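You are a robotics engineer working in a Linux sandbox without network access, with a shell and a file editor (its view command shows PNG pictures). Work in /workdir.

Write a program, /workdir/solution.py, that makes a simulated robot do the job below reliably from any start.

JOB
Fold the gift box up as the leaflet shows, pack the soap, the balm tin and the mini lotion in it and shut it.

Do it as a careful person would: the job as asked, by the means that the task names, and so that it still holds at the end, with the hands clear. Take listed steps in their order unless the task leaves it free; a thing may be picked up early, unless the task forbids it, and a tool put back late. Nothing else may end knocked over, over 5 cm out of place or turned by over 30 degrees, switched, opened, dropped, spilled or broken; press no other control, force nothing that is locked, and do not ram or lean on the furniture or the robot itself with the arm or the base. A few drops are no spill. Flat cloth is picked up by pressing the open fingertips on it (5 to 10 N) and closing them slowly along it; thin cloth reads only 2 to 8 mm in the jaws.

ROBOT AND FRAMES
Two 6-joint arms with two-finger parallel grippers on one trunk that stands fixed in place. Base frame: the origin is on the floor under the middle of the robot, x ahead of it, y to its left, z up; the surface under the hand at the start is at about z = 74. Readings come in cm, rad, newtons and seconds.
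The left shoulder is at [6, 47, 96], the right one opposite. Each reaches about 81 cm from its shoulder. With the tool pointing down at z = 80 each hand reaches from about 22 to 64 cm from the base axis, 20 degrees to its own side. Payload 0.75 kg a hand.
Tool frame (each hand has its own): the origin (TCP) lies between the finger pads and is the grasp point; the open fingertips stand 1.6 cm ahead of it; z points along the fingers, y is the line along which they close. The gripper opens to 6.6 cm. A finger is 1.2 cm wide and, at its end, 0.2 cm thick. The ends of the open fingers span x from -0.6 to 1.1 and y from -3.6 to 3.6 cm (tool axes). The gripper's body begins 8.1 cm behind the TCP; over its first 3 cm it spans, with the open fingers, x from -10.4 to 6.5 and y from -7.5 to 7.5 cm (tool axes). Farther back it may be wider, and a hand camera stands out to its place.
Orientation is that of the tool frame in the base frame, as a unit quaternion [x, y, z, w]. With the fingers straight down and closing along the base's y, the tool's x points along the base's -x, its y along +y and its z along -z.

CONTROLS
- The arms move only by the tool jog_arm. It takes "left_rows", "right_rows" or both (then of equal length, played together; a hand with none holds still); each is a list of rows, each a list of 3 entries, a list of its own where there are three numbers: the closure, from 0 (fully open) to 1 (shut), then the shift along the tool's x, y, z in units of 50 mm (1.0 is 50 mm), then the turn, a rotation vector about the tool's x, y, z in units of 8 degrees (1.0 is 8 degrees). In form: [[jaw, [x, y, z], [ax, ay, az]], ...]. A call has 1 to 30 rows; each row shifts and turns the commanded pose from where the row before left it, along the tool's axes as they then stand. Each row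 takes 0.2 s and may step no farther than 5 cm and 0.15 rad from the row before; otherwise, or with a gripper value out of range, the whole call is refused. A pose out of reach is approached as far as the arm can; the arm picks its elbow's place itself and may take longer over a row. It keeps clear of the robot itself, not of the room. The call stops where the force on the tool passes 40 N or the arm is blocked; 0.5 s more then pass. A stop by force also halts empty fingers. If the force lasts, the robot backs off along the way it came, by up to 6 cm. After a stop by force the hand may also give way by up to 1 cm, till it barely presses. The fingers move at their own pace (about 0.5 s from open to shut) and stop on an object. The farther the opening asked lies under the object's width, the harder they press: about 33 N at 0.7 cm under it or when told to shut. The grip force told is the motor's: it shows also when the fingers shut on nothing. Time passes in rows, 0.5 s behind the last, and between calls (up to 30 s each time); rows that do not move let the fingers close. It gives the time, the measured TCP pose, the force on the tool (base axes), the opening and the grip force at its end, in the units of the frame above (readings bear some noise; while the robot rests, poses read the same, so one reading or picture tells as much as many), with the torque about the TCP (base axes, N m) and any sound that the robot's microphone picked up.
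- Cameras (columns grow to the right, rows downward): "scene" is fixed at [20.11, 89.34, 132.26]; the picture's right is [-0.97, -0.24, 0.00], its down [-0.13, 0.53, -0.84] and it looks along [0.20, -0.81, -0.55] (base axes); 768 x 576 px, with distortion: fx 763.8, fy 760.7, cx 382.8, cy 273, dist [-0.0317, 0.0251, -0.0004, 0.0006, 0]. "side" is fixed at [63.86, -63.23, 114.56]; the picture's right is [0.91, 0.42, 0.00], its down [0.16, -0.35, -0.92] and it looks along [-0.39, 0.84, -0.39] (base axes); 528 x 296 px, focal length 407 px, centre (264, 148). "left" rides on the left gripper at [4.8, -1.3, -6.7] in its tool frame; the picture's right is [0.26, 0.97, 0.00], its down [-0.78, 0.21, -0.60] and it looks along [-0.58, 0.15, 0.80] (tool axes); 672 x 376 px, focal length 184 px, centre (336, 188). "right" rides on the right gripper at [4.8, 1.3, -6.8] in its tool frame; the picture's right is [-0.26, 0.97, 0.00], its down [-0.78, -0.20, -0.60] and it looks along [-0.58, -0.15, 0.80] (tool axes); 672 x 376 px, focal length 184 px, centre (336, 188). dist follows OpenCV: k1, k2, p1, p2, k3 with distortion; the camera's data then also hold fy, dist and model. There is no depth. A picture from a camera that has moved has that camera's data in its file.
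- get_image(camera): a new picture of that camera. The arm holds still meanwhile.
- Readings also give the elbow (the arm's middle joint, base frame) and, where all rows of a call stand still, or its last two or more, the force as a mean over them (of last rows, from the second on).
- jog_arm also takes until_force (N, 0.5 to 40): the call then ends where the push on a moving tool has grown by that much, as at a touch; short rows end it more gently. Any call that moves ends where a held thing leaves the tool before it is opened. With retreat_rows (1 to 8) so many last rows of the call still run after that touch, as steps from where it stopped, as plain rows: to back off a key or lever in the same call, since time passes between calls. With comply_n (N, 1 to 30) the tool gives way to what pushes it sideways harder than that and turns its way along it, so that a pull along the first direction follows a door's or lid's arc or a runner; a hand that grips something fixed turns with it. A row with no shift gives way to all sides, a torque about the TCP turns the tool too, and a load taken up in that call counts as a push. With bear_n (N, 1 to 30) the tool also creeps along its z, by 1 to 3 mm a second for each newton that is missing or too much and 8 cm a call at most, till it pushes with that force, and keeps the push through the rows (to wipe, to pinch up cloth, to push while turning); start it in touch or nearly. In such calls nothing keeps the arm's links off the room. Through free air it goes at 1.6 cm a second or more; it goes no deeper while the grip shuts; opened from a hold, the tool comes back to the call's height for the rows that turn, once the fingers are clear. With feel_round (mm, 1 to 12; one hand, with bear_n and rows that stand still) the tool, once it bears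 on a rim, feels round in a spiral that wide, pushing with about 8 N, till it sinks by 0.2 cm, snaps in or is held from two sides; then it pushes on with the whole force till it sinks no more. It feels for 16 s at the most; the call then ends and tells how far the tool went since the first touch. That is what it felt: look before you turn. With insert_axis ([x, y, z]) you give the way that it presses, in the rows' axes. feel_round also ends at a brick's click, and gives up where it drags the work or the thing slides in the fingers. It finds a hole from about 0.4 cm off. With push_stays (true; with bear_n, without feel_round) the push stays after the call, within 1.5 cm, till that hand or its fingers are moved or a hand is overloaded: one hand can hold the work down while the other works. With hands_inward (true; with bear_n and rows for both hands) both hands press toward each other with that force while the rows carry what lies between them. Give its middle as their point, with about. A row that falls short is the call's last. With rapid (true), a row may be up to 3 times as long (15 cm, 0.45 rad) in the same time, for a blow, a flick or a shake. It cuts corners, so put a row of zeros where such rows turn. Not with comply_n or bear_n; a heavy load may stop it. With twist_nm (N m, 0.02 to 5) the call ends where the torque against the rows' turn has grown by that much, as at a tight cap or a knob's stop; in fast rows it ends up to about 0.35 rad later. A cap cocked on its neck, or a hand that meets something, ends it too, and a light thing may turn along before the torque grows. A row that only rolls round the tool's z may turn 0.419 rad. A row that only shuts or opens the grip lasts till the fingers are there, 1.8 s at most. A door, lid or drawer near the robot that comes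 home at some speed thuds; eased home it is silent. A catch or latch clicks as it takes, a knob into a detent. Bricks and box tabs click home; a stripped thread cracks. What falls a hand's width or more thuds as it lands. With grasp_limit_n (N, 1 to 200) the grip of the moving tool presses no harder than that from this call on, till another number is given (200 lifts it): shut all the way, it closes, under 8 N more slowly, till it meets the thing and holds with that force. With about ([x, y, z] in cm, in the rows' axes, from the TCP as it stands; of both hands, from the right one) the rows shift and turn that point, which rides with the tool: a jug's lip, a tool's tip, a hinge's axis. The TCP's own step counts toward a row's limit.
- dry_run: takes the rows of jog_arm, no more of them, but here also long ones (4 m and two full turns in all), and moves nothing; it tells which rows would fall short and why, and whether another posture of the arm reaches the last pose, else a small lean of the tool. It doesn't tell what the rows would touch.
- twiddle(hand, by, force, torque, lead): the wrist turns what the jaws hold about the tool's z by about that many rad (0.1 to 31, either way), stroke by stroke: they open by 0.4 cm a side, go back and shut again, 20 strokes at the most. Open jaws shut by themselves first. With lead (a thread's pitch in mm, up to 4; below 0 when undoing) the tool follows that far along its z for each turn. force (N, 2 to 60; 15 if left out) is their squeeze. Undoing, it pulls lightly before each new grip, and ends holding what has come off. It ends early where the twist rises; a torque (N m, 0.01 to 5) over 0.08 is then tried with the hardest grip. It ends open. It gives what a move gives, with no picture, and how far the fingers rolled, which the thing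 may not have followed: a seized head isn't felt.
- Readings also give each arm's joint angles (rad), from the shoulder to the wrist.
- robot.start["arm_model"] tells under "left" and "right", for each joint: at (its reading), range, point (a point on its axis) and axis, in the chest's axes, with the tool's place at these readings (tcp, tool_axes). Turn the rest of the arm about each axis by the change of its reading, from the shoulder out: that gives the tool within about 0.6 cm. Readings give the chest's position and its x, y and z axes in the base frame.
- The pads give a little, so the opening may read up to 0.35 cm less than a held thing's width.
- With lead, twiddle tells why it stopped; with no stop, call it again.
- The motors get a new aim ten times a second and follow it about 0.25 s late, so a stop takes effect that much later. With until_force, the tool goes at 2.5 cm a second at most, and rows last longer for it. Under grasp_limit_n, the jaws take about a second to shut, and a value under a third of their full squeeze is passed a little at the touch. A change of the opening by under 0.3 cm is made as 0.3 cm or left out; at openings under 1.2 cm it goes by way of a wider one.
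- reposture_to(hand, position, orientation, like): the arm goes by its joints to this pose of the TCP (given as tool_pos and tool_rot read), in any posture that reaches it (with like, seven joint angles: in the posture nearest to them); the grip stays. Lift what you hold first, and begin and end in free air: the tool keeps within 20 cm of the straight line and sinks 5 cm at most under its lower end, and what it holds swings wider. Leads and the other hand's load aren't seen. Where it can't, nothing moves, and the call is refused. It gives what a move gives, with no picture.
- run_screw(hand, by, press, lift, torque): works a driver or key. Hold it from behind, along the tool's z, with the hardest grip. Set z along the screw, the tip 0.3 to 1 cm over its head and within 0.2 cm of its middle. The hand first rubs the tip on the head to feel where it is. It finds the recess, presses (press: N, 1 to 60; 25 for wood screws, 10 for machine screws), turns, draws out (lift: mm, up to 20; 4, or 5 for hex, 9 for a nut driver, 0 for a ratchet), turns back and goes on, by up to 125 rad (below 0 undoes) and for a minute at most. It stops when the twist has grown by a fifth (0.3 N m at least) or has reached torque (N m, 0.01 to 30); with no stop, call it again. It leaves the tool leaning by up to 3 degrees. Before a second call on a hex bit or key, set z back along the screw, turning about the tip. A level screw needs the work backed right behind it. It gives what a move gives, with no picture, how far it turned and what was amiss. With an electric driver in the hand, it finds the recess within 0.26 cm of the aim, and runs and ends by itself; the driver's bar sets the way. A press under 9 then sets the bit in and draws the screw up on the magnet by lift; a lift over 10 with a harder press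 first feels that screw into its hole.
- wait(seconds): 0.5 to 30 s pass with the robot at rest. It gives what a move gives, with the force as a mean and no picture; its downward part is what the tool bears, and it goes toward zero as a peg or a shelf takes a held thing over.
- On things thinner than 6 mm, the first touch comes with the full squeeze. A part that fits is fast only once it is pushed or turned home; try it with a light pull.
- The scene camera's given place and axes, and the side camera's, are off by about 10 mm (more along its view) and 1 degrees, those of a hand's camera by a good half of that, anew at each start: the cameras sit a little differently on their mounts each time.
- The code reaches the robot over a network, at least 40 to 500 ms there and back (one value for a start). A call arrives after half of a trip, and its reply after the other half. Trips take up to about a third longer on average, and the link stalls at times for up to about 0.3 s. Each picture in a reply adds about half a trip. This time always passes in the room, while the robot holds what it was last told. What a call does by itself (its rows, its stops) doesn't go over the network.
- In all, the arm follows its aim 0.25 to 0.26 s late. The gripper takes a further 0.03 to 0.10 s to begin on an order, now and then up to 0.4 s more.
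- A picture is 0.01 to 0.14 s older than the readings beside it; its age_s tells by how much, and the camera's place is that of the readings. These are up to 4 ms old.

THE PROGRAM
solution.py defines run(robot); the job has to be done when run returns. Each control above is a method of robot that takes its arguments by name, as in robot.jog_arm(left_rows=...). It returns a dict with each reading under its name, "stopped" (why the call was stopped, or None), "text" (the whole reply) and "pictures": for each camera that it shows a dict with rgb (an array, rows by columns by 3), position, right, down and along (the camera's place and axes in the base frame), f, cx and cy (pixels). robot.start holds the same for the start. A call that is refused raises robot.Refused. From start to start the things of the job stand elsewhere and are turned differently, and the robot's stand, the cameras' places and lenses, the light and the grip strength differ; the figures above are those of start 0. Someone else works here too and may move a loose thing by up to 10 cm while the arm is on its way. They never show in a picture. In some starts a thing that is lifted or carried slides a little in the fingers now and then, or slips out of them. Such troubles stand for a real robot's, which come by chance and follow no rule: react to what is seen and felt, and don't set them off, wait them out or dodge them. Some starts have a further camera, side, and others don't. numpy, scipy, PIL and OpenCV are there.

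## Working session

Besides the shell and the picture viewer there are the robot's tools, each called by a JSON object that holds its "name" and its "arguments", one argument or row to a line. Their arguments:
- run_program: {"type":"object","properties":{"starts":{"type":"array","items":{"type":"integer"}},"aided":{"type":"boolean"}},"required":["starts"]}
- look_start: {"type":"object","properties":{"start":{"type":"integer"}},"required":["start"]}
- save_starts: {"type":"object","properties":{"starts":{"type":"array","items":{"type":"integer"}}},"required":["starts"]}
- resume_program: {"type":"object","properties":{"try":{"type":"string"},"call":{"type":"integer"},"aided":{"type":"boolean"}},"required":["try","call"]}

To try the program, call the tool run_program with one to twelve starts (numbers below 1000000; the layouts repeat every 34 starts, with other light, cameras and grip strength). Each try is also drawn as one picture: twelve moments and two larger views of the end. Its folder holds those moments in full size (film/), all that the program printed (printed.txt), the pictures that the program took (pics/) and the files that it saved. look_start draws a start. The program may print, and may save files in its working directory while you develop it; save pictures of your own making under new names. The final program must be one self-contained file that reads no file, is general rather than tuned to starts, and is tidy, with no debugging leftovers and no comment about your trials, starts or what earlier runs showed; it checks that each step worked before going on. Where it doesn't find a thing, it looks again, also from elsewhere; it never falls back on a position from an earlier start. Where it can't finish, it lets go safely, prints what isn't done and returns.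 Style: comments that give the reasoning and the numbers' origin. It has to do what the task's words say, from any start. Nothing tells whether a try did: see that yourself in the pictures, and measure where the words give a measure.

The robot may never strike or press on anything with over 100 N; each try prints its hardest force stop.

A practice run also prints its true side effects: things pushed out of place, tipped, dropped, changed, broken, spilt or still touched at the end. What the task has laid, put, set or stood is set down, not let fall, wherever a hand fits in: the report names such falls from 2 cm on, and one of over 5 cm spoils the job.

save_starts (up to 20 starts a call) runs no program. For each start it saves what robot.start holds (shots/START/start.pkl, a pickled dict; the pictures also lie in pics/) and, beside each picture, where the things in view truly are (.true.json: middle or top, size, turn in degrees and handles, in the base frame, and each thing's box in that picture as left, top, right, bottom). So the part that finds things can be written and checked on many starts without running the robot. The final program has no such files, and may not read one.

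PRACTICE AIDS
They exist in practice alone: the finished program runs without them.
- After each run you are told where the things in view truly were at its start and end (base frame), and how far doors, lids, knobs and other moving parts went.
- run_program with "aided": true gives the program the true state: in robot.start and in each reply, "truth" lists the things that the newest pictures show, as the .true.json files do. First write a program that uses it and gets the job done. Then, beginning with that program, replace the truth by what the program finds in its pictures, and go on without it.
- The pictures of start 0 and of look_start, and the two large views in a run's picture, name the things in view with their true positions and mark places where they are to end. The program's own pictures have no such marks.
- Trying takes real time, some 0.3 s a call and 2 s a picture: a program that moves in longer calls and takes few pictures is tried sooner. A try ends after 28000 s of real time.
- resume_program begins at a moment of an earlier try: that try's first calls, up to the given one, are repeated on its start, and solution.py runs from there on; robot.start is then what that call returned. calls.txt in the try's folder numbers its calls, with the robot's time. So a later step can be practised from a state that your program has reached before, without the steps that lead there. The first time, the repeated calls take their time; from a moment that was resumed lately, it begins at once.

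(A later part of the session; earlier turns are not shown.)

```bash
cd /workdir && cat src/5_job.py
```

```text
# ---------------------------------------------------------------------------------------- packing and shutting

class Job(Folder):
    # Side by side, each with its length along X. They leave room for a finger beside each, and keep 1 cm from the
    # side walls and the front wall, where the wings and the flap come down.
    PLACES = {'soap': (-3.2, -1.4), 'tin': (4.4, -1.4), 'lotion': (0.5, 3.7)}
    STAND = (39, 17.5, 15)          # the box's place and heading, which leave bare table before it
    RELAY = V(35, 1.5, TABLE)       # where the hands pass things on if it is free: before the box, in reach of both
    GRIP = 0.7      # height of the fingertips over what a thing lies on
    # For things at the end of the reach, the mildest first: the hand's lean along the thing and across it, and a
    # skew of the jaws, which turn the thing as they shut.
    GRIPS = sorted(itertools.product(range(-40, 41, 8), range(-12, 13, 6), range(-36, 37, 12)),
                   key=lambda grip: np.abs(grip) @ (1, 3, 1.5))

    def sweep(self, arm, y, leans):
        """Pictures of the table round y. The fingers leave only a strip of the view free, so the hand pans outward."""
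        self.up(arm, 21)
        for outward in leans:
            arm.travel(V(38, y, 95), lean(-outward, 0, -EX), TIP, OPEN)
            self.go(settle=True)
            yield self.picture(arm.hand)

    def views(self, point):
        """Pictures of one place from both hands, each leaning toward its shoulder, and from the scene camera."""
        cams = []
        for arm, other, leans in ((self.left, self.right, (5, 30)), (self.right, self.left, (15, 35))):
            self.park(other, 19)
            way = unit((SHOULDER[arm.hand] - point) * (1, 1, 0))
            for R in (frame(-EZ * cosd(angle) - way * sind(angle), way) for angle in leans):
                if arm.reaches(point - 23 * R[:, 2], R):
                    self.up(arm, 19)
                    arm.travel(point - 23 * R[:, 2], R, TIP, OPEN)
                    self.go(settle=True)
                    cams.append(self.picture(arm.hand))
        self.park(self.right)
        return cams + [self.picture('scene')]

    def read_labels(self, name):
        """The point under a thing that lies label up, and its heading, looked for from place to place; or None."""
        for arm, y in ((self.right, -8), (self.left, 14), (self.right, -28), (self.left, 34)):
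            self.park(self.left if arm is self.right else self.right)
            for cam in self.sweep(arm, y, (20, 0, 38)):
                if found := find_lying(cam, name, V(44, y), 26):
                    return found
            if found := find_lying(self.picture('scene'), name, V(44, 0), 40):
                return found
        return None

    def search(self, name, places):
        """A thing's middle and axes, however it lies, where it shows best of these places; or None."""
        sure = 0.25 if name == 'tin' else 0.6       # see find_body
        best = (0.6 * sure,)
        for point in (V(x, y, TABLE) for x, y in places):
            body = find_body(self.views(point), name, self.world.poses(self.world.x), point, 10)
            best = max(best, body, key=lambda body: body[0])
            if best[0] > sure:
                break
        return best[1:] or None

    def locate(self, name):
        """The point under a thing and its heading. One that stands on edge is first laid flat."""
        for _ in range(5):
            body = name in self.last_known and self.search(name, [self.last_known.pop(name)[:2]])
            if not body and (found := self.read_labels(name)):
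                return found
            body = body or self.search(name, itertools.product((34, 49), (17, 0, -17, 34)))
            if not body:
                raise Stuck(f'the {name} is not to be seen')
            middle, axes = body
            if abs(axes[2, 2]) > cosd(45):      # let go at that slant, it falls flat by itself
                under = V(*middle[:2], max(TABLE, middle[2] - GOODS[name][0][2] / 2))
                return under, math.degrees(math.atan2(axes[1, 0], axes[0, 0]))
            self.shove(name, middle, axes, 2)
        raise Stuck(f'the {name} does not lie flat')

    def inside(self, point, margin=0):
        x, y, _ = self.local(point)
        return abs(x) < HALF_X + margin and abs(y) < HALF_Y + margin

    def leeway(self, point, way):
        """How far it is from a point to a wall, going this way: 9 at most. Between its ears the back is open."""
        steps = np.arange(0, 9, 0.1)
        x, y, _ = self.local(point + steps[:, None] * way).T
        hollow = (abs(x) < 8.5) & (y > -6.15) & ((y < 6.4) | (abs(x) < 2.6))
        return steps[(abs(x) < 8.8) & (y > -7.05) & (y < 6.7) & ~hollow].min(initial=9)

    def hemmed_in(self, name, under, R):
        """Whether a wall is in the way of the open fingers, whose outer faces slope by 23 degrees."""
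        need = GOODS[name][0][1] / 2 + 0.4 + math.tan(math.radians(23)) * max(0, TABLE + FRONT - 1.3 - under[2])
        return any(self.leeway(under + x * R[:, 0], y * R[:, 1]) < need for x in (-0.9, 0.9) for y in (-1, 1))

    def shove(self, name, middle, axes, k):
        """Push a thing along its axis k, by its upper edge, so that it comes off a wall or falls flat."""
        way = unit(axes[:, k] * (1, 1, 0))
        way = max(way, -way, key=lambda w: self.leeway(middle, w) + 0.01 * w @ (self.RELAY - middle))
        body = skin(name)[0] @ axes.T
        depth, top = -(body @ way).min(), middle[2] + body[:, 2].max()
        gap = self.leeway(middle, -way) - depth
        if gap >= 2:                                # the shut fingers push, their leading face upright
            opening, leans, behind, sink, push = 0, (-15, 0), depth + 0.9, 1.1, 3
        elif top > TABLE + 4.4:                     # as high as the wall: a finger on its top draws it over
            opening, leans, behind, sink, push = 0, (0, -15), -0.4, 0, 3.5
        elif gap > 0.9 and self.inside(middle):     # a push would take the box along, so the jaws spread the gap
            opening, leans, behind, sink, push = 0, (20, 10), depth + gap - 0.5, 0.9, 1
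        else:                                       # astride the wall, one finger wedges down between the two
            opening, leans, behind, sink, push = OPEN, (8, 0, -10), depth + gap, 1.3, 3
        start = V(*middle[:2], top - sink) - behind * way
        stances = [(arm, frame(-EZ * cosd(angle) - way * sind(angle), side * np.cross(EZ, way)))
                   for angle in leans for arm in self.arms for side in (1, -1)]
        arm, R = next(((arm, R) for arm, R in stances
                       if all(arm.reaches(start + (along - opening / 2) * way, R) for along in (0, push))),
                      (self.right, self.B @ self.reaching(self.right, self.local(start))))
        self.park(self.right if arm is self.left else self.left)
        above = V(*start[:2], max(top + 0.5, TABLE + 4.2))      # if it can, the finger meets the wall from the side
        self.over(arm, self.local(above + 0.5 * way), self.B.T @ R, TIP + EY * np.sign(R[:, 1] @ way) * opening / 2,
                  opening, 12)
        self.to(arm, self.local(above), n=2)
        self.to(arm, self.local(start), force=-3 * EZ, step=0.6)
        self.to(arm, self.local(start + push * way), force=-3 * EZ, opening=opening or 2 * (push == 1), n=6)
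        self.up(arm, 10)
        self.go()
        self.last_known[name] = middle + 3 * way
        self.look_at_lid()

    def turn_lengthwise(self, name, under, yaw):
        """Far out, the hand has to lean, and can then grip only what points toward the shoulder.

        A fingertip pushes the thing's farther end outward; it pivots a fifth of its length short of its middle.
        """
        arm, (length, width, _) = self.right, GOODS[name][0]
        outward, along = unit((under - SHOULDER['right']) * (1, 1, 0)), rz(yaw) @ EX
        along *= np.sign(along @ outward)
        sense = np.sign(np.cross(along, outward)[2])
        lever = (0.7 * length - 1) * along - (width / 2 + 1) * rz(90 * sense) @ along + 0.8 * EZ
        path = [self.local(under - 0.2 * length * along + rz(sense * angle) @ lever) for angle in range(0, 51, 10)]
        path = [(point, R) for point in path for R in [self.reaching(arm, point)]
                if arm.reaches(self.base(point), self.B @ R)]
        if name == 'tin' or along @ outward > cosd(25) or len(path) < 3:
            raise Stuck(f'the {name} is out of reach')
        self.over(arm, *path[0], lowest_tip(path[0][1]), 0)
        for pose in (*path[1:], path[-2]):
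            self.to(arm, *pose, n=2)
        self.up(arm)
        self.go()

    def lies_packed(self, name, under, yaw):
        """On the floor, and clear of where the wings and the flap come down."""
        length, width, _ = GOODS[name][0]
        c, s = abs(cosd(yaw - self.world.yaw)), abs(sind(yaw - self.world.yaw))
        half = V(length, width) / 2 if name == 'tin' else V(length * c + width * s, length * s + width * c) / 2
        middle = self.local(under)[:2]
        return under[2] < TABLE + 1 and all(middle - half > (-7.9, -5.4)) and all(middle + half < (7.9, 6.8))

    def bare_spot(self):
        """Bare table that both hands reach, with as much room round it as a thing and the open fingers need."""
        cams = [self.picture('scene'), *self.sweep(self.right, -2, (0, 20))]
        views = [top_view(cam, cam['tone'], V(38, 0, TABLE), 22, 0.5) for cam in cams]
        bare = np.any([is_table(cv2.blur(tone, (3, 3))) for tone, _ in views], 0)
        room, cells = cv2.distanceTransform(bare.astype(np.uint8), cv2.DIST_L2, 5) * 0.5, views[0][1]
        left, right = (np.linalg.norm((cells - shoulder)[..., :2], axis=2) for shoulder in SHOULDER.values())
        far = (left > 57) | (right > 62)        # the left hand has to stand upright there
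        score = np.minimum(room, 6) - 0.05 * np.linalg.norm(cells - self.RELAY, axis=2) - 9 * (far | (cells[..., 0] < 30))
        return cells.reshape(-1, 3)[score.argmax()]

    def plan(self, arm, name, under, yaw, goal):
        """The most upright grip that reaches both the thing and the goal: the hand's orientation at each, or None."""
        def reaches(point, R):
            return arm.reaches(point + self.GRIP * EZ, R) and arm.reaches(point + 7 * EZ, R)

        def bearing(point):
            return math.degrees(math.atan2(*(point - SHOULDER[arm.hand])[1::-1]))

        def twist(point, R):
            return abs(arm.solve(point + self.GRIP * EZ, R)[5])

        into_box = goal[2] > TABLE
        for along, across, skew in self.GRIPS[:1] if into_box else self.GRIPS:
            if (GOODS[name][0][1] + 1.2 * abs(sind(skew))) / cosd(skew) > OPEN - 1:
                continue
            pairs = []
            for heading in range(0, 360, 30) if name == 'tin' else (yaw, yaw + 180):
                pick = rz(heading + skew) @ rot(EX, across) @ rot(EY, along) @ DOWN
                puts = ([self.B @ DOWN, self.B @ rz(180) @ DOWN] if into_box
                        else [rz(bearing(goal) - bearing(under)) @ pick])
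                pairs += [(pick, put) for put in puts if reaches(under, pick) and reaches(goal, put)]
            if pairs:
                return min(pairs, key=lambda pair: (self.hemmed_in(name, under, pair[0]),
                                                    twist(under, pair[0]) + twist(goal, pair[1])))
        return None

    def hover(self, arm, name, under, R):
        """Go over a thing and look at it from close by."""
        self.over(arm, self.local(under + 6.2 * EZ), self.B.T @ R, TIP, OPEN)
        return self.spot(self.picture(arm.hand), name, under)

    def spot(self, cam, name, under):
        """Find a thing that lies flat where it is expected, by its label or else by its colours; or near by."""
        found = find_good(cam, name, under, 1.2, 0.65)
        if not found:
            mean, middle, axes = find_body([cam], name, self.world.poses(self.world.x), under, 2, level=True)
            if mean > 0.4:
                found = V(*middle[:2], under[2]), math.degrees(math.atan2(axes[1, 0], axes[0, 0]))
        found = found or find_lying(cam, name, under, 12)
        if found:
            self.last_known[name] = found[0]
        return found

    def lift_to(self, arm, point, R, height):
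        self.up(arm, height)
        arm.travel(V(*point[:2], TABLE + height), R, pace=0.5)
        self.go(settle=True)

    def lower(self, arm, point, R):
        self.over(arm, point, R, TIP, None, 0)
        if self.at(arm, measured=True)[2] > point[2] + 1:
            raise Bumped('something is in the way')

    def set_down(self, arm, point, R):
        self.lower(arm, point + 0.5 * EZ, R)
        self.to(arm, point, force=-2 * EZ)
        self.go()
        self.to(arm, opening=arm.width + 0.9, n=3)
        self.up(arm, 10)
        self.go()

    def check_box(self):
        """The box is still where it was."""
        was = self.origin
        if not self.glance(1, 3, {}) or norm(self.origin - was) > 1.5:
            raise Bumped('the box has moved')

    @staticmethod
    def check_grip(arm, name):
        if not -0.7 < arm.width - GOODS[name][0][1] < 1.2:
            raise Bumped(f'the {name} is not in the hand')

    def grasp(self, arm, name, point, R):
        """Take a thing across its width. Tells whether the fingers got down beside it."""
        if self.inside(point, 4):       # there is little room
            self.to(arm, opening=GOODS[name][0][1] + 0.9, n=2)
        try:
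            self.lower(arm, self.local(point), self.B.T @ R)
        except Bumped:
            self.let_go()
            return False
        self.to(arm, opening=0, n=4)
        self.go()
        self.check_grip(arm, name)
        return True

    def carry(self, arm, name, under, yaw, goal, pick, put):
        """Pick a thing up and set it down at goal; after a mishap, where it came from. Tells whether it went."""
        grip = EZ * max(self.GRIP, 0.2 + abs(pick[2, 1]) * OPEN / 2 + abs(pick[2, 0]) * 0.6)
        if not self.grasp(arm, name, under + grip, pick):
            self.shove(name, under + EZ * GOODS[name][0][2] / 2, rz(yaw), 0)
            return False
        # Gently and low, in case it slips out: 1.2 cm over the walls, or over the other things.
        height = self.local(under + grip)[2] + (6.2 if self.inside(under) or self.inside(goal) else 3.5)
        try:
            self.lift_to(arm, goal, put, height)
            self.check_grip(arm, name)
            self.set_down(arm, self.local(goal + grip), self.B.T @ put)
        except Bumped:
            if arm.opening == 0 and arm.width > 2:
                arm.restart(arm.sent)
                self.lift_to(arm, under, pick, height)
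                self.set_down(arm, self.local(under + grip), self.B.T @ pick)
            raise
        finally:
            self.last_known[name] = self.base(self.at(arm, measured=True))
        return True

    def advance(self, name, found):
        """Bring a thing one stage on. Gives where it is then seen, and whether it was set down in the box.

        Only the right hand reaches the board and only the left one stands upright over the box, so they relay.
        """
        left, right = self.arms
        goal = self.base((*self.PLACES[name], CARD))
        arm = left if self.plan(left, name, *found, goal) else right
        self.park(right if arm is left else left)
        if arm is right:
            goal = self.bare_spot()
        for _ in range(3):
            was, plan = found[0], self.plan(arm, name, *found, goal)
            if not plan:
                if arm is right:
                    self.turn_lengthwise(name, *found)
                return self.spot(self.picture(arm.hand), name, was), False
            if self.hemmed_in(name, was, plan[0]):
                self.shove(name, was + EZ * GOODS[name][0][2] / 2, self.B if name == 'tin' else rz(found[1]), 1)
                return None, False
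            found = self.hover(arm, name, was, plan[0])
            if not found:
                break
            plan = self.plan(arm, name, *found, goal)
            if plan and norm((found[0] - was)[:2]) < 1.5:
                if arm is left:
                    self.check_box()
                if not self.carry(arm, name, *found, goal, *plan):
                    return None, False
                if arm is left:
                    self.check_box()
                return self.spot(self.picture(arm.hand), name, goal), arm is left
        return found, False

    def pack_good(self, name):
        found = None
        for _ in range(12):
            try:
                self.stand_box(*self.STAND)
                found, boxed = self.advance(name, found or self.locate(name))
                if boxed and found and self.lies_packed(name, *found):
                    return
            except Bumped:
                found = None
                self.let_go()
                self.look_at_lid()

    def pack(self):
        """All three are looked at in the end; if one isn't in, those that lie off their places are packed anew."""
        astray = list(GOODS)
        for _ in range(3):
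            for name in astray:
                self.pack_good(name)
            self.up(self.left)
            self.left.travel(self.base((0, 2, 14)), self.B @ rz(90) @ DOWN, TIP, OPEN)
            self.go(settle=True)
            cam = self.picture('left')
            found = {name: self.spot(cam, name, self.base((*self.PLACES[name], CARD))) for name in GOODS}
            missing = [name for name in GOODS if not (found[name] and self.lies_packed(name, *found[name]))]
            if not missing:
                return
            astray = [name for name in GOODS
                      if name in missing or norm(self.local(found[name][0])[:2] - self.PLACES[name]) > 1]
        raise Stuck(f'the {missing[0]} is not in the box')

    # ---- shutting. Angles are the lid's against the table: 0 is wide open, 180 shut.

    @staticmethod
    def on_lid(angle, radius, gap=0, bent=0):
        """A point over the lid's outside. The back wall rises with the lid till it meets its ears, at 87."""
        return (V(0, HALF_Y, CARD / 2) + rot(EX, min(angle - bent, 87)) @ EY * BACK
                + rot(EX, angle) @ V(0, radius, -CARD / 2 - gap))

    def lid_push(self, angle, start=45, back=0, bent=0):
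        """The left hand's front finger on the lid, ever nearer its crease, which leaves room for the right hand.

        A lid that is bent already would fold on before the back wall rises, and land its wings on the ears:
        that one is pushed close to its crease till the wall is up.
        """
        radius = np.interp(angle - bent, *(((80, 92), (2, 5.3)) if bent else ((50, 145), (11.5, 5.3))))
        R = rot(EX, -np.interp(angle, (50, 90, 150, 168), (52, 44, 44, 38))) @ DOWN
        push = np.interp(angle - start, (0, 45), (0, 20)) / max(radius, 5.3)
        return dict(point=self.on_lid(angle, radius, 0, bent), R=R, tip=TIP - EY * np.sign(R[1, 1]) * 3.5,
                    force=rot(EX, angle) @ EZ * push - EY * back)

    def push_flap(self, lid, heading, force, gap=0, n=2):
        """The right fingertip on the flap, as far out as the front wall lets it.

        It pushes toward the lid's crease, so that the lid is neither drawn shut nor open.
        """
        edge, Q = self.on_lid(lid, LID, -CARD / 2), rot(EX, heading)
        point = edge + Q @ V(0, min(2.9, edge[2] - 6.3), -CARD / 2 - gap)
        self.to(self.right, point, tip=TIP - EX * np.interp(heading, (215, 235), (0, 0.6)),
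                force=force * unit(self.on_lid(lid, 0) - point), n=n)

    LID_HAND = lean(-10, -45)       # the right hand, leaning out of the lid's way

    def lower_lid(self):
        """The left hand brings the lid over till the wings dip in, while the right one holds the box back."""
        left, right = self.arms
        (_, along, normal), start, bent = self.lid(), self.lid_angle(), self.world.angle('lid')
        bent *= bent > 25
        first = self.lid_push(start, start, bent=bent)
        self.over(left, first['point'] + 4.5 * along - 2.5 * normal, first['R'], first['tip'], OPEN, 21)
        self.to(left, first['point'] - 2 * normal)
        self.go(settle=True)
        self.over(right, (0, -6.55, 5.8), self.LID_HAND, lowest_tip(self.LID_HAND), 0)
        self.to(right, (0, -6.55, 4.95), force=-18 * EZ)
        self.go()
        for share in np.linspace(0, 1, 13):
            self.to(left, **self.lid_push(start + (max(144, bent + 92) - start) * share, start, bent=bent), n=2)
            self.to(right, force=(0, np.interp(share, (0, 0.45, 0.75, 1), (1, 5, 5, 1)), -18), n=2)
        self.go()
        self.to(right)
        self.to(right, (0, -10, 7), n=3)
        self.go()

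    def tuck_flap(self, start):
        """The flap rests too far out to clear the front wall, so it is held past square while the lid goes down.

        The left hand's rear finger then stands behind the back wall and takes the push.
        """
        left, right = self.arms
        heading = start + self.world.angle('flap')
        self.to(left, **self.lid_push(start), n=5)
        self.to(right, (0, -11, 11))
        self.go(settle=True)
        self.push_flap(start, heading, 0, gap=1.2, n=None)
        self.go(settle=True)
        for share in np.linspace(0, 1, 6):
            self.push_flap(start, heading + (262 - heading) * share, 7 * share)
            self.to(left, **self.lid_push(start, back=4 * share), n=2)
        self.go()
        for angle in np.linspace(start, 166, 5)[1:]:        # at 163 the flap's edge passes the wall's top
            self.push_flap(angle, np.interp(angle, (150, 162), (262, 270)), 8, n=3)
            self.to(left, **self.lid_push(angle, back=5), n=3)
        self.go()
        self.to(right, (0, -8, 8))
        self.to(left, **self.lid_push(166), n=3)
        self.to(right, (0, -7.5, 10))
        self.to(right, self.on_lid(166, 11.3, 1.2), tip=lowest_tip(self.LID_HAND))
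        self.go()
        self.to(right, self.on_lid(166, 11.3))
        self.go()
        self.to(left, self.at(left) + (0, 1, 1.5), n=4)

    def press_lid(self):
        """Nothing stops the lid at the rim, so it is pressed only till it is level. Tells whether it got there."""
        right, level = self.right, self.on_lid(180, 11.5)
        for force in (1, 3, 5, 8):
            self.to(right, level, force=-force * EZ, n=6)
            self.go()
            above = self.at(right, measured=True)[2] - level[2]
            if above < 0.35 or above > 2.8:     # so high, the flap stands on the wall
                break
        self.robot.wait(seconds=5)
        self.up(right, 12)
        self.up(self.left, 14)
        self.go()
        return above < 0.6

    def lid_angle(self):
        return self.world.angle('back_wall') + self.world.angle('lid')

    def shut(self):
        level = False

        def act():
            nonlocal level
            if self.lid_angle() < 90:
                self.stand_box(*self.STAND)
            level, start = False, self.lid_angle()
            self.doubts = {'back_wall': between(32, 88), 'lid': between(0, 96)}
            if start < 140:
                self.lower_lid()
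            else:
                R = rot(EX, -40) @ DOWN
                self.over(self.left, self.on_lid(150, 5.3) + (0, 1, 1), R, TIP - EY * np.sign(R[1, 1]) * 3.5, OPEN, 14)
                self.over(self.right, (0, -11, 11), self.LID_HAND, TIP, 0, 11)
            self.tuck_flap(np.clip(start, 150, 163))
            level = self.press_lid()
            for crease, angle in (('back_wall', 87), ('lid', 92 if level else 77), ('flap', 88)):
                self.world.folded(crease, angle, 3)
            self.park(self.right)
            self.look_at_lid()

        self.park(self.right)
        self.look_at_lid()
        # The finger tells that the lid got level, the pictures that it stayed: they show that to about 8 degrees.
        self.repeat('the lid is not shut', 4, lambda: level and self.lid_angle() > 169, act)

    def clear(self):
        self.park(self.left, 22)
        self.park(self.right)

    STEPS = ('survey', 'place_blank', 'raise_sides', 'fold_ears', 'crease_front', 'roll_front', 'raise_back',
             'fold_lid_tabs', 'pack', 'shut', 'clear')


def run(robot):
    job = Job(robot)
    for k, step in enumerate(job.STEPS):
        try:
            getattr(job, step)()
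        except (Stuck, Bumped, robot.Refused) as trouble:
            job.let_go()
            print(f'Stopped: {trouble}. Not done: {", ".join(job.STEPS[k:])}.')
            return
    print('The box is folded, packed and shut.')
```

```bash
cd /workdir && cat src/4_folding.py
```

```text
# ------------------------------------------------------------------------------------------------ folding

class Folder(Hands):
    """The leaflet's steps. Places on the table are (x, y, heading) at which both arms reach the step's work."""

    def repeat(self, what, tries, done, act):
        """Act, which ends with a look, until done() holds. After a mishap the hands let go and look anew."""
        for _ in range(tries):
            if done():
                return
            try:
                act()
            except Bumped:
                self.let_go()
                self.park(self.right)
                self.overlook()
                self.look(2, 8)
        if not done():
            raise Stuck(what)

    def fold(self, crease, enough, tries, act):
        """Work a crease till it is seen to rest at enough degrees."""
        self.repeat(f'the {crease.replace("_", " ")} does not stay folded', tries,
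                    lambda: self.world.angle(crease) >= enough, act)
        self.doubts = {}

    @staticmethod
    def check_pinch(arm):
        if not 0.1 < arm.width < 1.3:       # one layer of card reads 0.2, the doubled front wall 0.85
            raise Bumped(f'the {arm.hand} hand does not have the card')

    def pinch(self, arm, point, R):
        """Take the box by one of its walls."""
        self.over(arm, point, R, TIP, 3.6)
        self.to(arm, opening=0, n=5)
        self.go()
        self.check_pinch(arm)
        self.pinching = arm

    def slide(self, x, y, yaw, tilt=0):
        """Move the pinched box, its back raised by tilt about the front wall's foot."""
        arm, foot = self.pinching, V(0, -HALF_Y - CARD / 2, 0)
        point, R = self.at(arm), self.attitude(arm)
        self.world.put(V(x, y, TABLE) + rz(yaw) @ (foot - rot(EX, tilt) @ foot), yaw, tilt)
        self.origin, self.B = self.world.box()
        self.to(arm, point, R, step=1.5)
        self.go()

    def stand_box(self, x, y, yaw):
        """Have the box stand free at about this place. Unless a hand has it, the left one takes the near wall."""
        def act():
            if not self.pinching:
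                self.park(self.right)
                self.pinch(self.left, V(-8.85, -1, 3.1), lean(0, 10))
            self.slide(x, y, yaw)
            self.release(self.pinching)
            self.go()
            self.look_at_lid()

        self.repeat('the box does not stay in place', 4, lambda: not self.pinching
                    and norm(self.origin[:2] - (x, y)) < 2.5 and abs(self.world.yaw - yaw) < 8, act)

    def bend(self, crease, pose, top, rest, seconds, opening, z):
        """Pinch a small panel with the left hand, turn it about its crease, hold it there and ease it back.

        pose gives the fingertips' place and orientation for an angle of the crease.
        """
        arm, start = self.left, self.world.angle(crease)
        self.doubts = {crease: between(-18, 102)}
        point, R = pose(start)
        self.over(arm, point - 4 * R[:, 2], R, TIP, opening, z)
        self.to(arm, point)
        self.go(settle=True)
        self.to(arm, opening=0, n=4)
        self.go()
        self.check_pinch(arm)
        for angle in np.linspace(start, top, 24):
            self.to(arm, *pose(angle), n=1)
        self.go()
        self.robot.wait(seconds=seconds)
        self.check_pinch(arm)
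        self.world.folded(crease, rest, 4)
        self.doubts = {crease: between(rest - 28, rest + 12)}
        for angle in np.linspace(top, rest, 10)[1:]:
            self.to(arm, *pose(angle), n=1)
        self.release(arm, 2.3, z)
        self.go()

    # ---- the blank goes to where both hands reach it

    def reaching(self, arm, point):
        """Fingers down, leaning toward the shoulder as far as the distance asks for."""
        way = (SHOULDER[arm.hand] - self.base(point)) * (1, 1, 0)
        angle, way = np.interp(norm(way), (50, 58, 65, 70, 75), (0, 15, 28, 40, 50)), unit(way) @ self.B
        return frame(-EZ * cosd(angle) - way * sind(angle), way)

    def drag(self, x, y, yaw):
        """Two fingers press on the flat card, far apart, and take it along against the table's friction of 0.3."""
        # On the front strip, as near to the right shoulder as keeps the hand off the robot's own platform.
        along = next((X for X in (-6, -3, 0, 3) if self.base((X, -14.5, 0))[0] > 30), 6)
        # The card turns about the left finger, so that one presses less: its load brakes the turn.
        spots = {self.left: (V(0, 12, CARD), 8), self.right: (V(along, -14.5, CARD), 14)}
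        for arm, (spot, _) in spots.items():
            R = self.reaching(arm, spot)
            self.over(arm, spot + 0.8 * EZ, R, lowest_tip(R), 0)
        for arm, (spot, force) in spots.items():
            self.to(arm, spot, force=-force * EZ)
        self.go()
        start, goal = V(*self.origin[:2], self.world.yaw), V(x, y, yaw)
        for x, y, yaw in np.linspace(start, goal, int(norm((goal - start) * (1, 1, 0.2))) + 3)[1:]:
            self.world.put((x, y, TABLE), yaw)
            self.origin, self.B = self.world.box()
            for arm, (spot, force) in spots.items():
                way = spot - self.at(arm)
                pull = 0.2 * way / max(norm(way), 0.3)
                self.to(arm, spot, self.reaching(arm, spot), force=force * (pull - EZ), n=1)
        self.go()
        for arm in self.arms:
            self.up(arm, 10)
        self.go()
        self.look(2, 8)

    def place(self, goal, cm, degrees):
        self.repeat('the blank does not slide into reach', 12,
                    lambda: norm(self.origin[:2] - goal[:2]) < cm and abs(self.world.yaw - goal[2]) < degrees,
                    lambda: self.drag(*goal))

    def place_blank(self):
        # Not farther to the right than need be, where the board is.
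        self.home = V(41.3, np.clip(self.origin[1] + 0.5, 19.5, 21.5), 2)
        self.place(self.home, 1, 3)

    # ---- the side walls

    # The left hand's lean, and where along the crease it lifts and pushes. The outer finger is the lower one.
    # It lifts nearly in line with the holding hand, or the card would turn about that.
    SIDE_WORK = {'far': (lean(12, 25), -4.5, 1), 'near': (lean(-9, 36), -4.5, 2)}

    def arc(self, hinge, out, angle, radius, inward=0, onward=0, **how):
        """The left fingertip to a point round a side wall's crease, pushing toward the crease and round it."""
        along, normal = out * cosd(angle) + EZ * sind(angle), EZ * cosd(angle) - out * sind(angle)
        self.to(self.left, hinge + along * radius + EZ * (1 - cosd(angle)) * CARD / 2,
                force=onward * normal - inward * along, **how)

    def butt(self, R, hinge, out):
        """Set the outer finger on the table beside the wall's edge, then close the jaws till it presses on the edge.

        The jaws move it more finely than the arm could, which sticks on the table.
        """
        arm, point = self.left, hinge + out * (SIDE + 0.45)
        self.over(arm, point + 0.7 * EZ, R, lowest_tip(R, out, OPEN), OPEN, 2.5 if norm(self.at(arm) - point) < 8 else 9)
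        self.to(arm, point - 0.15 * EZ, force=-2 * EZ)
        self.go()
        for squeeze in (1.2, 0.8, 0.8):
            arm.meant = arm.q       # along the fingers the arm is stiff: it must not be asked to go on
            gap = (self.at(arm) - hinge) @ out - SIDE
            if gap < -0.03 and squeeze < 1:
                break
            self.to(arm, self.at(arm) - 0.05 * EZ, R, force=-5 * out - 3 * EZ,
                    opening=max(1.5, arm.width - 2 * max(gap, 0) - squeeze), n=4)
            self.go()
            arm.tip = lowest_tip(R, out, arm.width)
        arm.meant = arm.q

    def pry(self, end, height):
        """No fingertip gets under flat card, so lift the wall's edge by friction till the crease keeps a gap.

        The pad's friction on card is about 0.35, so the 15 N on the edge carry the 3 N that the crease resists
        with; the holding hand pushes back with half of it. Tells whether the edge stayed on the finger.
        """
        (R, y, _), out, holder = self.SIDE_WORK[end], EX * SIDES[end], self.right
        self.butt(R, out * HALF_X + EY * y, out)
        hinge, weight = self.at(self.left) - out * SIDE, holder.force[2] * EZ
        self.to(holder, force=weight + 8 * out, n=3)
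        self.arc(hinge, out, 0, SIDE, 10.5, -3, n=1)
        rise, missing, held = 0, height, True
        for _ in range(3):
            if held and missing > 0.15:
                full = rise + missing
                while rise < full:      # slowly at first, while the joints' friction turns round
                    rise = min(rise + 0.1 + 0.4 * min(rise, 0.8), full)
                    self.arc(hinge, out, math.degrees(rise / SIDE), SIDE, min(15, 10.5 + 4.5 * rise),
                             min(1.2 + 0.4 * rise, 10 * rise - 2), n=1)
                self.go()
                now = self.at(self.left, measured=True)
                held, missing = norm(now - hinge) > SIDE - 0.8, height - now[2]
        rest = max(3, 0.55 * math.degrees(rise / SIDE) - 4)
        self.to(holder, force=weight, n=3)
        self.arc(hinge, out, rest, SIDE, 4.4, n=4)
        self.arc(hinge, out, rest, SIDE + 0.9, tip=lowest_tip(R, out, OPEN), opening=OPEN, n=3)
        self.go()
        return held

    def swing(self, end, *stages):
        """Swing a side wall up on the finger through these (angle, radius), with the force that its crease asks.

        From the arm's lag, the crease resists with 5 N cm, and 0.16 more for each degree.
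        """
        out = EX * SIDES[end]
        for angle, radius in stages:
            self.arc(out * HALF_X + EY * self.SIDE_WORK[end][2], out, angle, radius,
                     3 * (angle < 35), (5 + 0.16 * angle) / np.interp(angle, (68, 92), (4.5, 3.8)))

    def scoop(self, end):
        """Slide the fingertip into the gap and lift the wall."""
        (R, _, y), out = self.SIDE_WORK[end], EX * SIDES[end]
        self.butt(R, out * HALF_X + EY * y, out)
        self.swing(end, (3, 4.1), (10, 4.1), (20, 4), (30, 3.9), (40, 3.7), (55, 3.6), (68, 3.6))
        self.go()

    def overbend(self, end):
        """Press the wall over as far as its ears allow, 142 degrees, and let it come back slowly."""
        out = EX * SIDES[end]
        hinge = out * HALF_X + EY * self.SIDE_WORK[end][2]
        self.swing(end, *((angle, 3.9) for angle in range(80, 141, 12)))
        self.arc(hinge, out, 142, 3.9, 0, 10.5)     # 12 N would bend the ears backward
        self.go()
        self.robot.wait(seconds=25)
        for angle in (135, 122, 110, *range(103, 65, -6)):
            self.arc(hinge, out, angle, 4, 0, max(0, angle - 85) / 10, n=1)
        self.arc(hinge, out, 62, 6.4)
        self.up(self.left)
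        self.go()
        for ear in ('_front_ear', '_back_ear'):
            self.world.folded(end + ear, -8, 2)       # the floor has bent them back a little

    def raise_side(self, end):
        crease, out, (R, _, y) = end + '_side', EX * SIDES[end], self.SIDE_WORK[end]
        height = 1.7        # cm at the edge, or 22 degrees, of which 6 stay

        def act():
            nonlocal height
            self.place(self.home + (-0.3, 0, 2), 1.5, 6)
            self.hold(self.right, -1, -6, lean(-20, -42), 24)
            self.doubts = {crease: between(0, 100)}
            angle = min(self.world.angle(crease), 80) - 12
            if angle > 3:
                self.over(self.left, out * (HALF_X + 6.4 * cosd(angle)) + EY * y + EZ * 6.4 * sind(angle),
                          R, lowest_tip(R, out, OPEN), OPEN)
                self.arc(out * HALF_X + EY * y, out, angle, 3.9)
                self.swing(end, *((a, 3.8) for a in np.arange(angle + 12, 75, 12)))
            else:
                held = self.pry(end, height)
                self.look()
                if not held or height < 1.3:        # a slip undoes the set: go up in smaller stages
                    height = height + 0.8 if held else max(1.1, height - 0.35)
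                    return
                self.scoop(end)
                self.look()
                if self.world.angle(crease) < 45:
                    return
            self.overbend(end)
            self.look()

        self.fold(crease, 76, 12, act)

    def raise_sides(self):
        self.raise_side('far')
        self.up(self.left)
        self.left.travel(self.base((-11.5, 9, 9)), self.B @ self.SIDE_WORK['near'][0], TIP, OPEN)
        self.raise_side('near')

    # ---- the ears

    def fold_ear(self, end, which):
        s, e, crease = SIDES[end], 1 if which == 'back' else -1, f'{end}_{which}_ear'
        up, inward = V(s * cosd(86), 0, sind(86)), V(-s * sind(86), 0, cosd(86))    # the side walls rest at about 85

        def pose(angle):
            along = e * EY * cosd(angle) + inward * sind(angle)
            return (V(s * HALF_X, e * EAR_Y, CARD / 2) + 2.7 * up + 4.5 * along,
                    frame(along * sind(11) - up * cosd(11), s * along))

        def act():
            self.place(self.home + (-0.8, 0, 3), 2, 7)
            self.hold(self.right, 0, -15.4, lean(0, -34, EY), 18)
            self.bend(crease, pose, 150, 88, 4, 4, 9)
            self.world.folded(end + '_side', self.world.angle(end + '_side'), 4)
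            self.look()

        self.fold(crease, 75, 4, act)

    def fold_ears(self):
        for end, which in (('far', 'back'), ('near', 'back'), ('near', 'front'), ('far', 'front')):
            self.fold_ear(end, which)

    # ---- the front wall

    ROLLING = (38.5, 12.5, 13)
    FRONT_CREASES = ('front_wall', 'wall_top', 'inner_wall')
    SPRUNG, LOCKED = (52, 50, 60), (90, 88, 92)    # their angles if the rolled wall is let go too early, and at home

    def crease_front(self):
        """The right hand holds the front strip flat while the left tips the box over it by the near wall."""
        hinge, point, R = V(0, -HALF_Y, CARD / 2), V(-8.9, 0, 1.9), rot(EY, -4) @ lean(0, 36)

        def swing(start, end, n, **options):
            for angle in np.linspace(start, end, n + 1)[1:]:
                self.to(self.left, hinge + rot(EX, angle) @ (point - hinge), rot(EX, angle) @ R, n=1)
            self.go(**options)

        def act():
            self.park(self.right)
            self.pinch(self.left, point, R)
            self.slide(*self.home)
            self.hold(self.right, 5.5, -15.3, lean(-16, -31, EY), 15)
            self.doubts = {'front_wall': between(0, 60)}
            swing(0, 74, 11)
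            self.robot.wait(seconds=6)
            swing(74, 36, 6)        # where the crease carries nothing, so that the holder can leave
            self.up(self.right, 3)
            self.to(self.right, (5.5, -18, 11))
            self.go()
            # If the wall has slid in the fingers, the box lands early: a light grip lets it slide back.
            self.to(self.left, n=2)
            swing(36, 0, 9, grasp_limit_n=5)
            self.world.folded('front_wall', 30, 5)
            self.right.travel(V(36, -8, 88), self.B @ self.attitude(self.right))
            self.to(self.left, n=2)
            self.go(grasp_limit_n=200)
            self.slide(*self.ROLLING)
            self.release(self.left, 3.3, back=0)
            self.go()
            self.look(1, 3)

        self.fold('front_wall', 22, 5, act)

    @staticmethod
    def roll(wall, strip, moment=22):
        """The right hand's inner finger on the inner wall: the front wall raised, and the strip turned in, so far.

        The finger stays 3.3 cm out on the inner wall; a shorter lever jams on the ears. Meanwhile the jaws open,
        so that the outer finger comes down outside the front wall. By the arm's lag, these creases resist with
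        22 N cm when they are first bent, and with half of that a second time.
        """
        def along(angle):
            return rot(EX, -angle) @ -EY

        inward = along(180 + strip)
        point = (FRONT * EZ + TOP * along(90 + np.clip(strip - 10, 0, 90)) + 3.3 * along(90 + strip)
                 - inward * CARD / 2)
        opening = np.interp(strip, (0, 60, 100, 160), (0, point[1] + 1.8, point[1] + 1, point[1] + 0.8))
        angle = min(45, np.interp(strip, (0, 40, 100, 160), (45, 28, 10, -3)) + 90 - wall)
        R = rot(EX, angle) @ rot(EY, -np.interp(angle, (10, 45), (27, 10))) @ DOWN      # clear of the left hand
        force = moment / (3.3 + TOP * (strip < 100) + FRONT * (wall < 91))
        Q = rot(EX, 90 - wall)
        return dict(point=V(-2.5, -HALF_Y, CARD / 2) + Q @ point, R=R, opening=opening,
                    tip=TIP + EY * np.sign(R[1, 1]) * opening / 2, force=force * Q @ inward)

    @staticmethod
    def prop(wall, gap=0):
        """The right hand's outer finger under the front wall, with the jaws wide astride a strip that has a set."""
        R, Q = rot(EX, 45) @ rot(EY, -10) @ DOWN, rot(EX, 90 - wall)
        return dict(point=V(-2.5, -HALF_Y, CARD / 2) + Q @ V(0, -CARD / 2 - gap, 3.6), R=R, opening=OPEN,
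                    tip=TIP - EY * np.sign(R[1, 1]) * OPEN / 2, force=4 * (gap == 0) * Q @ EY)

    def roll_strip(self):
        """Raise the front wall, then turn the strip in over the ears; turned in earlier, it would land before them."""
        wall = self.world.angle('front_wall') - 7
        strip = max(0, self.world.angle('wall_top') + self.world.angle('inner_wall'))
        self.expect_front(self.SPRUNG, 5)
        self.hold(self.left, -0.5, 4.3, lean(3, 38), 17)
        start = self.roll(wall, strip) if strip < 30 else self.prop(wall, 0.5)
        way_in = V(0, 2.3, -0.3) if strip < 30 else 4 * start['R'][:, 2]
        self.over(self.right, start['point'] - way_in, start['R'], start['tip'], start['opening'], 11)
        if strip >= 30:
            self.to(self.right, **start)
        for angle in np.linspace(wall, 90, 5):
            self.to(self.right, **self.roll(angle, strip) if strip < 30 else self.prop(angle), n=3)
        for angle in np.arange(160, strip + 5, -20)[::-1]:
            self.to(self.right, **self.roll(91, angle, 22 if strip < 100 else 11), n=3)
        self.go()

    def seat_tabs(self):
        """The right hand pinches the doubled wall, and the left one presses its top till both tabs click.

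        The top slopes up to its inner edge, where alone a push has a lever: the left fingertips lie across it.
        """
        left, right = self.arms
        point, R = V(-2.5, -6.56, 2.4), rot(EY, -36) @ DOWN
        self.to(left, force=0.6 * self.B.T @ left.force, n=2)       # the box has to yield to the jaws
        for lower in (0, 0.8, 1.1):     # where the jaws don't get shut, a lower grip has the longer lever
            if lower:
                self.to(right, opening=2.2, n=2)
                self.to(right, point - (lower + 0.5) * EZ, n=3)
            # The tabs drag on the floor, so the finger rises as the jaws shut: its friction lifts them.
            self.to(right, point + (0.2 - lower) * EZ, tip=TIP, force=2 * EZ, opening=0, n=5)
            self.to(right, point - lower * EZ, R, n=5)
            self.go()
            if right.width < 1:
                break
        self.to(right, n=2)
        self.go(grasp_limit_n=12)       # enough against the crease, and the inner wall can still slide
        edge = V(6.3, self.at(right, measured=True)[1] + 0.5, 5.1)
        self.over(left, edge + EZ, lean(21, 11), TIP, 0)
        for force in (14, 22, 30):
            self.to(left, edge, force=-force * EZ)
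            self.go()
            if self.clicks >= 2 or self.at(left, measured=True)[2] < FRONT - 1:     # or the finger has slid off
                break
        if self.clicks:     # that is 10 degrees short of square; free of the jaws, the wall goes all the way home
            self.to(left, force=-22 * EZ, n=1)
            self.to(right, opening=2.2, n=6)
            self.go()
        self.up(left, 7)
        self.to(left, (9, 0, 10))
        self.go()
        self.release(right, 2.6 if self.clicks else OPEN)       # a wall that springs open would cling to the fingers
        self.go(grasp_limit_n=200)

    def expect_front(self, angles, spread):
        for crease, angle in zip(self.FRONT_CREASES, angles):
            self.world.folded(crease, angle, spread)

    def roll_front(self):
        def act():
            self.stand_box(*self.ROLLING)
            self.clicks = 0
            self.doubts = {self.FRONT_CREASES: (self.SPRUNG, self.LOCKED),
                           'inner_wall': between(0, 112), 'front_wall': between(30, 96)}
            if self.world.angle('front_wall') < 85:
                self.roll_strip()
            else:
                self.pinch(self.right, V(-2.5, -6.56, 2.4), rot(EY, -36) @ DOWN)
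            self.seat_tabs()
            if self.clicks:
                self.doubts = {'front_wall': between(30, 96)}
                self.expect_front(self.LOCKED, 0.1)
                for end in SIDES:       # the wall draws the ears down, and with them the side walls upright
                    self.world.folded(end + '_side', 89, 0.1)
                    self.world.folded(end + '_front_ear', 90, 0.1)
            self.overlook()
            self.look(1, 3)

        self.repeat('the front wall does not lock', 4, lambda: self.clicks and self.world.angle('front_wall') > 84, act)
        self.expect_front(self.LOCKED, 0.1)
        self.doubts = {}

    # ---- the back wall, the wings and the flap

    flap_rests = between(-14, 6)        # before it is folded; the hand bends it back a little at the wings

    def present(self, x, y, yaw, tilt=0):
        """The right hand takes the front wall, leaning away from the lid's work, and sets the box ready."""
        if self.pinching is not self.right:
            point, R = V(-4, -6.56, 2.7), rot(EY, -36) @ DOWN
            if not all(self.right.reaches(self.base(point + z * EZ), self.B @ R) for z in (0, 6)):
                self.stand_box(40, 12, yaw)
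            self.pinch(self.right, point, R)
        elif norm(self.origin[:2] - (x, y)) < 1 and abs(self.B[2, 1] - sind(tilt)) < 0.06:
            return
        self.slide(x, y, yaw, tilt)
        self.look_at_lid()

    def look_at_lid(self):
        """The flap's edge is easily taken for the front wall's, so it is sought only where it can rest."""
        self.overlook()
        for crease, spread in (('back_wall', 6), ('lid', 4)):
            self.world.folded(crease, self.world.angle(crease), spread)
        self.look(1, 3, flap=self.flap_rests)

    def raise_back(self):
        """The box is tipped so that the left finger gets under the flap, and that pushes lid and back wall up."""
        left, right = self.arms
        foot, hinge = V(0, -HALF_Y - CARD / 2, 0), V(0, HALF_Y, CARD / 2)

        def act():
            self.present(42, 13, 5)
            self.doubts = {'back_wall': between(0, 72)}
            point, R = self.at(right), self.attitude(right)

            def move(tilt, angle, n, push=0):
                Q = rot(EX, tilt)
                self.to(right, foot + Q @ (point - foot), Q @ R, n=n)
                self.to(left, foot + Q @ (hinge + rot(EX, angle) @ V(0, 19, -CARD / 2) - foot),
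                        force=rot(EX, tilt + angle) @ EZ * push, n=n)

            left.travel(self.base((0, 31, 22)), self.B @ lean(0, 45, EY), TIP, 0)
            self.to(left, (0, 31, 14))
            self.go(settle=True)
            self.to(left, (0, 32, 8))
            self.to(right, foot + rot(EX, 20) @ (point - foot), rot(EX, 20) @ R)
            self.go()
            self.to(left, (0, 25, 8))
            self.go()
            for tilt, angle in ((20, 5), (20, 15), (20, 25), (15, 40), (8, 57), (0, 75), (0, 87), (0, 99)):
                move(tilt, angle, 3, 1)
            self.go()
            self.robot.wait(seconds=8)
            for angle in range(90, 39, -10):
                move(0, angle, 2)
            self.to(left, (0, 26, 16))
            self.look_at_lid()

        self.fold('back_wall', 28, 3, act)

    def lid(self, more=0):
        """The middle of the lid's crease, the way to its free edge, and its normal, if the back wall gives by more."""
        back = self.world.angle('back_wall') + more
        Q = rot(EX, back + self.world.angle('lid'))
        return V(0, HALF_Y, CARD / 2) + rot(EX, back) @ EY * BACK, Q @ EY, Q @ EZ

    def fold_wing(self, end):
        s, crease = SIDES[end], end + '_wing'

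        def pose(angle):
            hinge, along, normal = self.lid()
            out = s * EX * cosd(angle) + normal * sind(angle)
            return hinge + 9.2 * along + s * EX * WING_X + 2.6 * out, frame(-along * cosd(33) - out * sind(33), -out)

        def act():
            self.present(43, 13, 14, 16)    # tipped, since the hand has to come along the lid from above
            self.bend(crease, pose, 150, 88, 20, 5.3, 21)
            self.look_at_lid()

        self.fold(crease, 82, 4, act)

    def fold_flap(self):
        def pose(angle):        # near the end the lid is pulled back, so that the hand doesn't come out level
            back = min(0, 38 - self.world.angle('back_wall'))
            hinge, along, normal = self.lid(np.interp(angle, (60, 110), (0, back)))
            out = along * cosd(angle) + normal * sind(angle)
            return hinge + LID * along + 2 * EX + 1.6 * out, frame(EX * sind(5) - out * cosd(5), -EX)

        def act():
            self.present(41, 14, 5)
            self.bend('flap', pose, 110, 66, 2, 5.3, 21)
            self.look_at_lid()

        self.fold('flap', 45, 4, act)
        self.flap_rests = between(42, 94)

    def fold_lid_tabs(self):
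        self.fold_wing('far')
        self.fold_wing('near')
        self.fold_flap()
```

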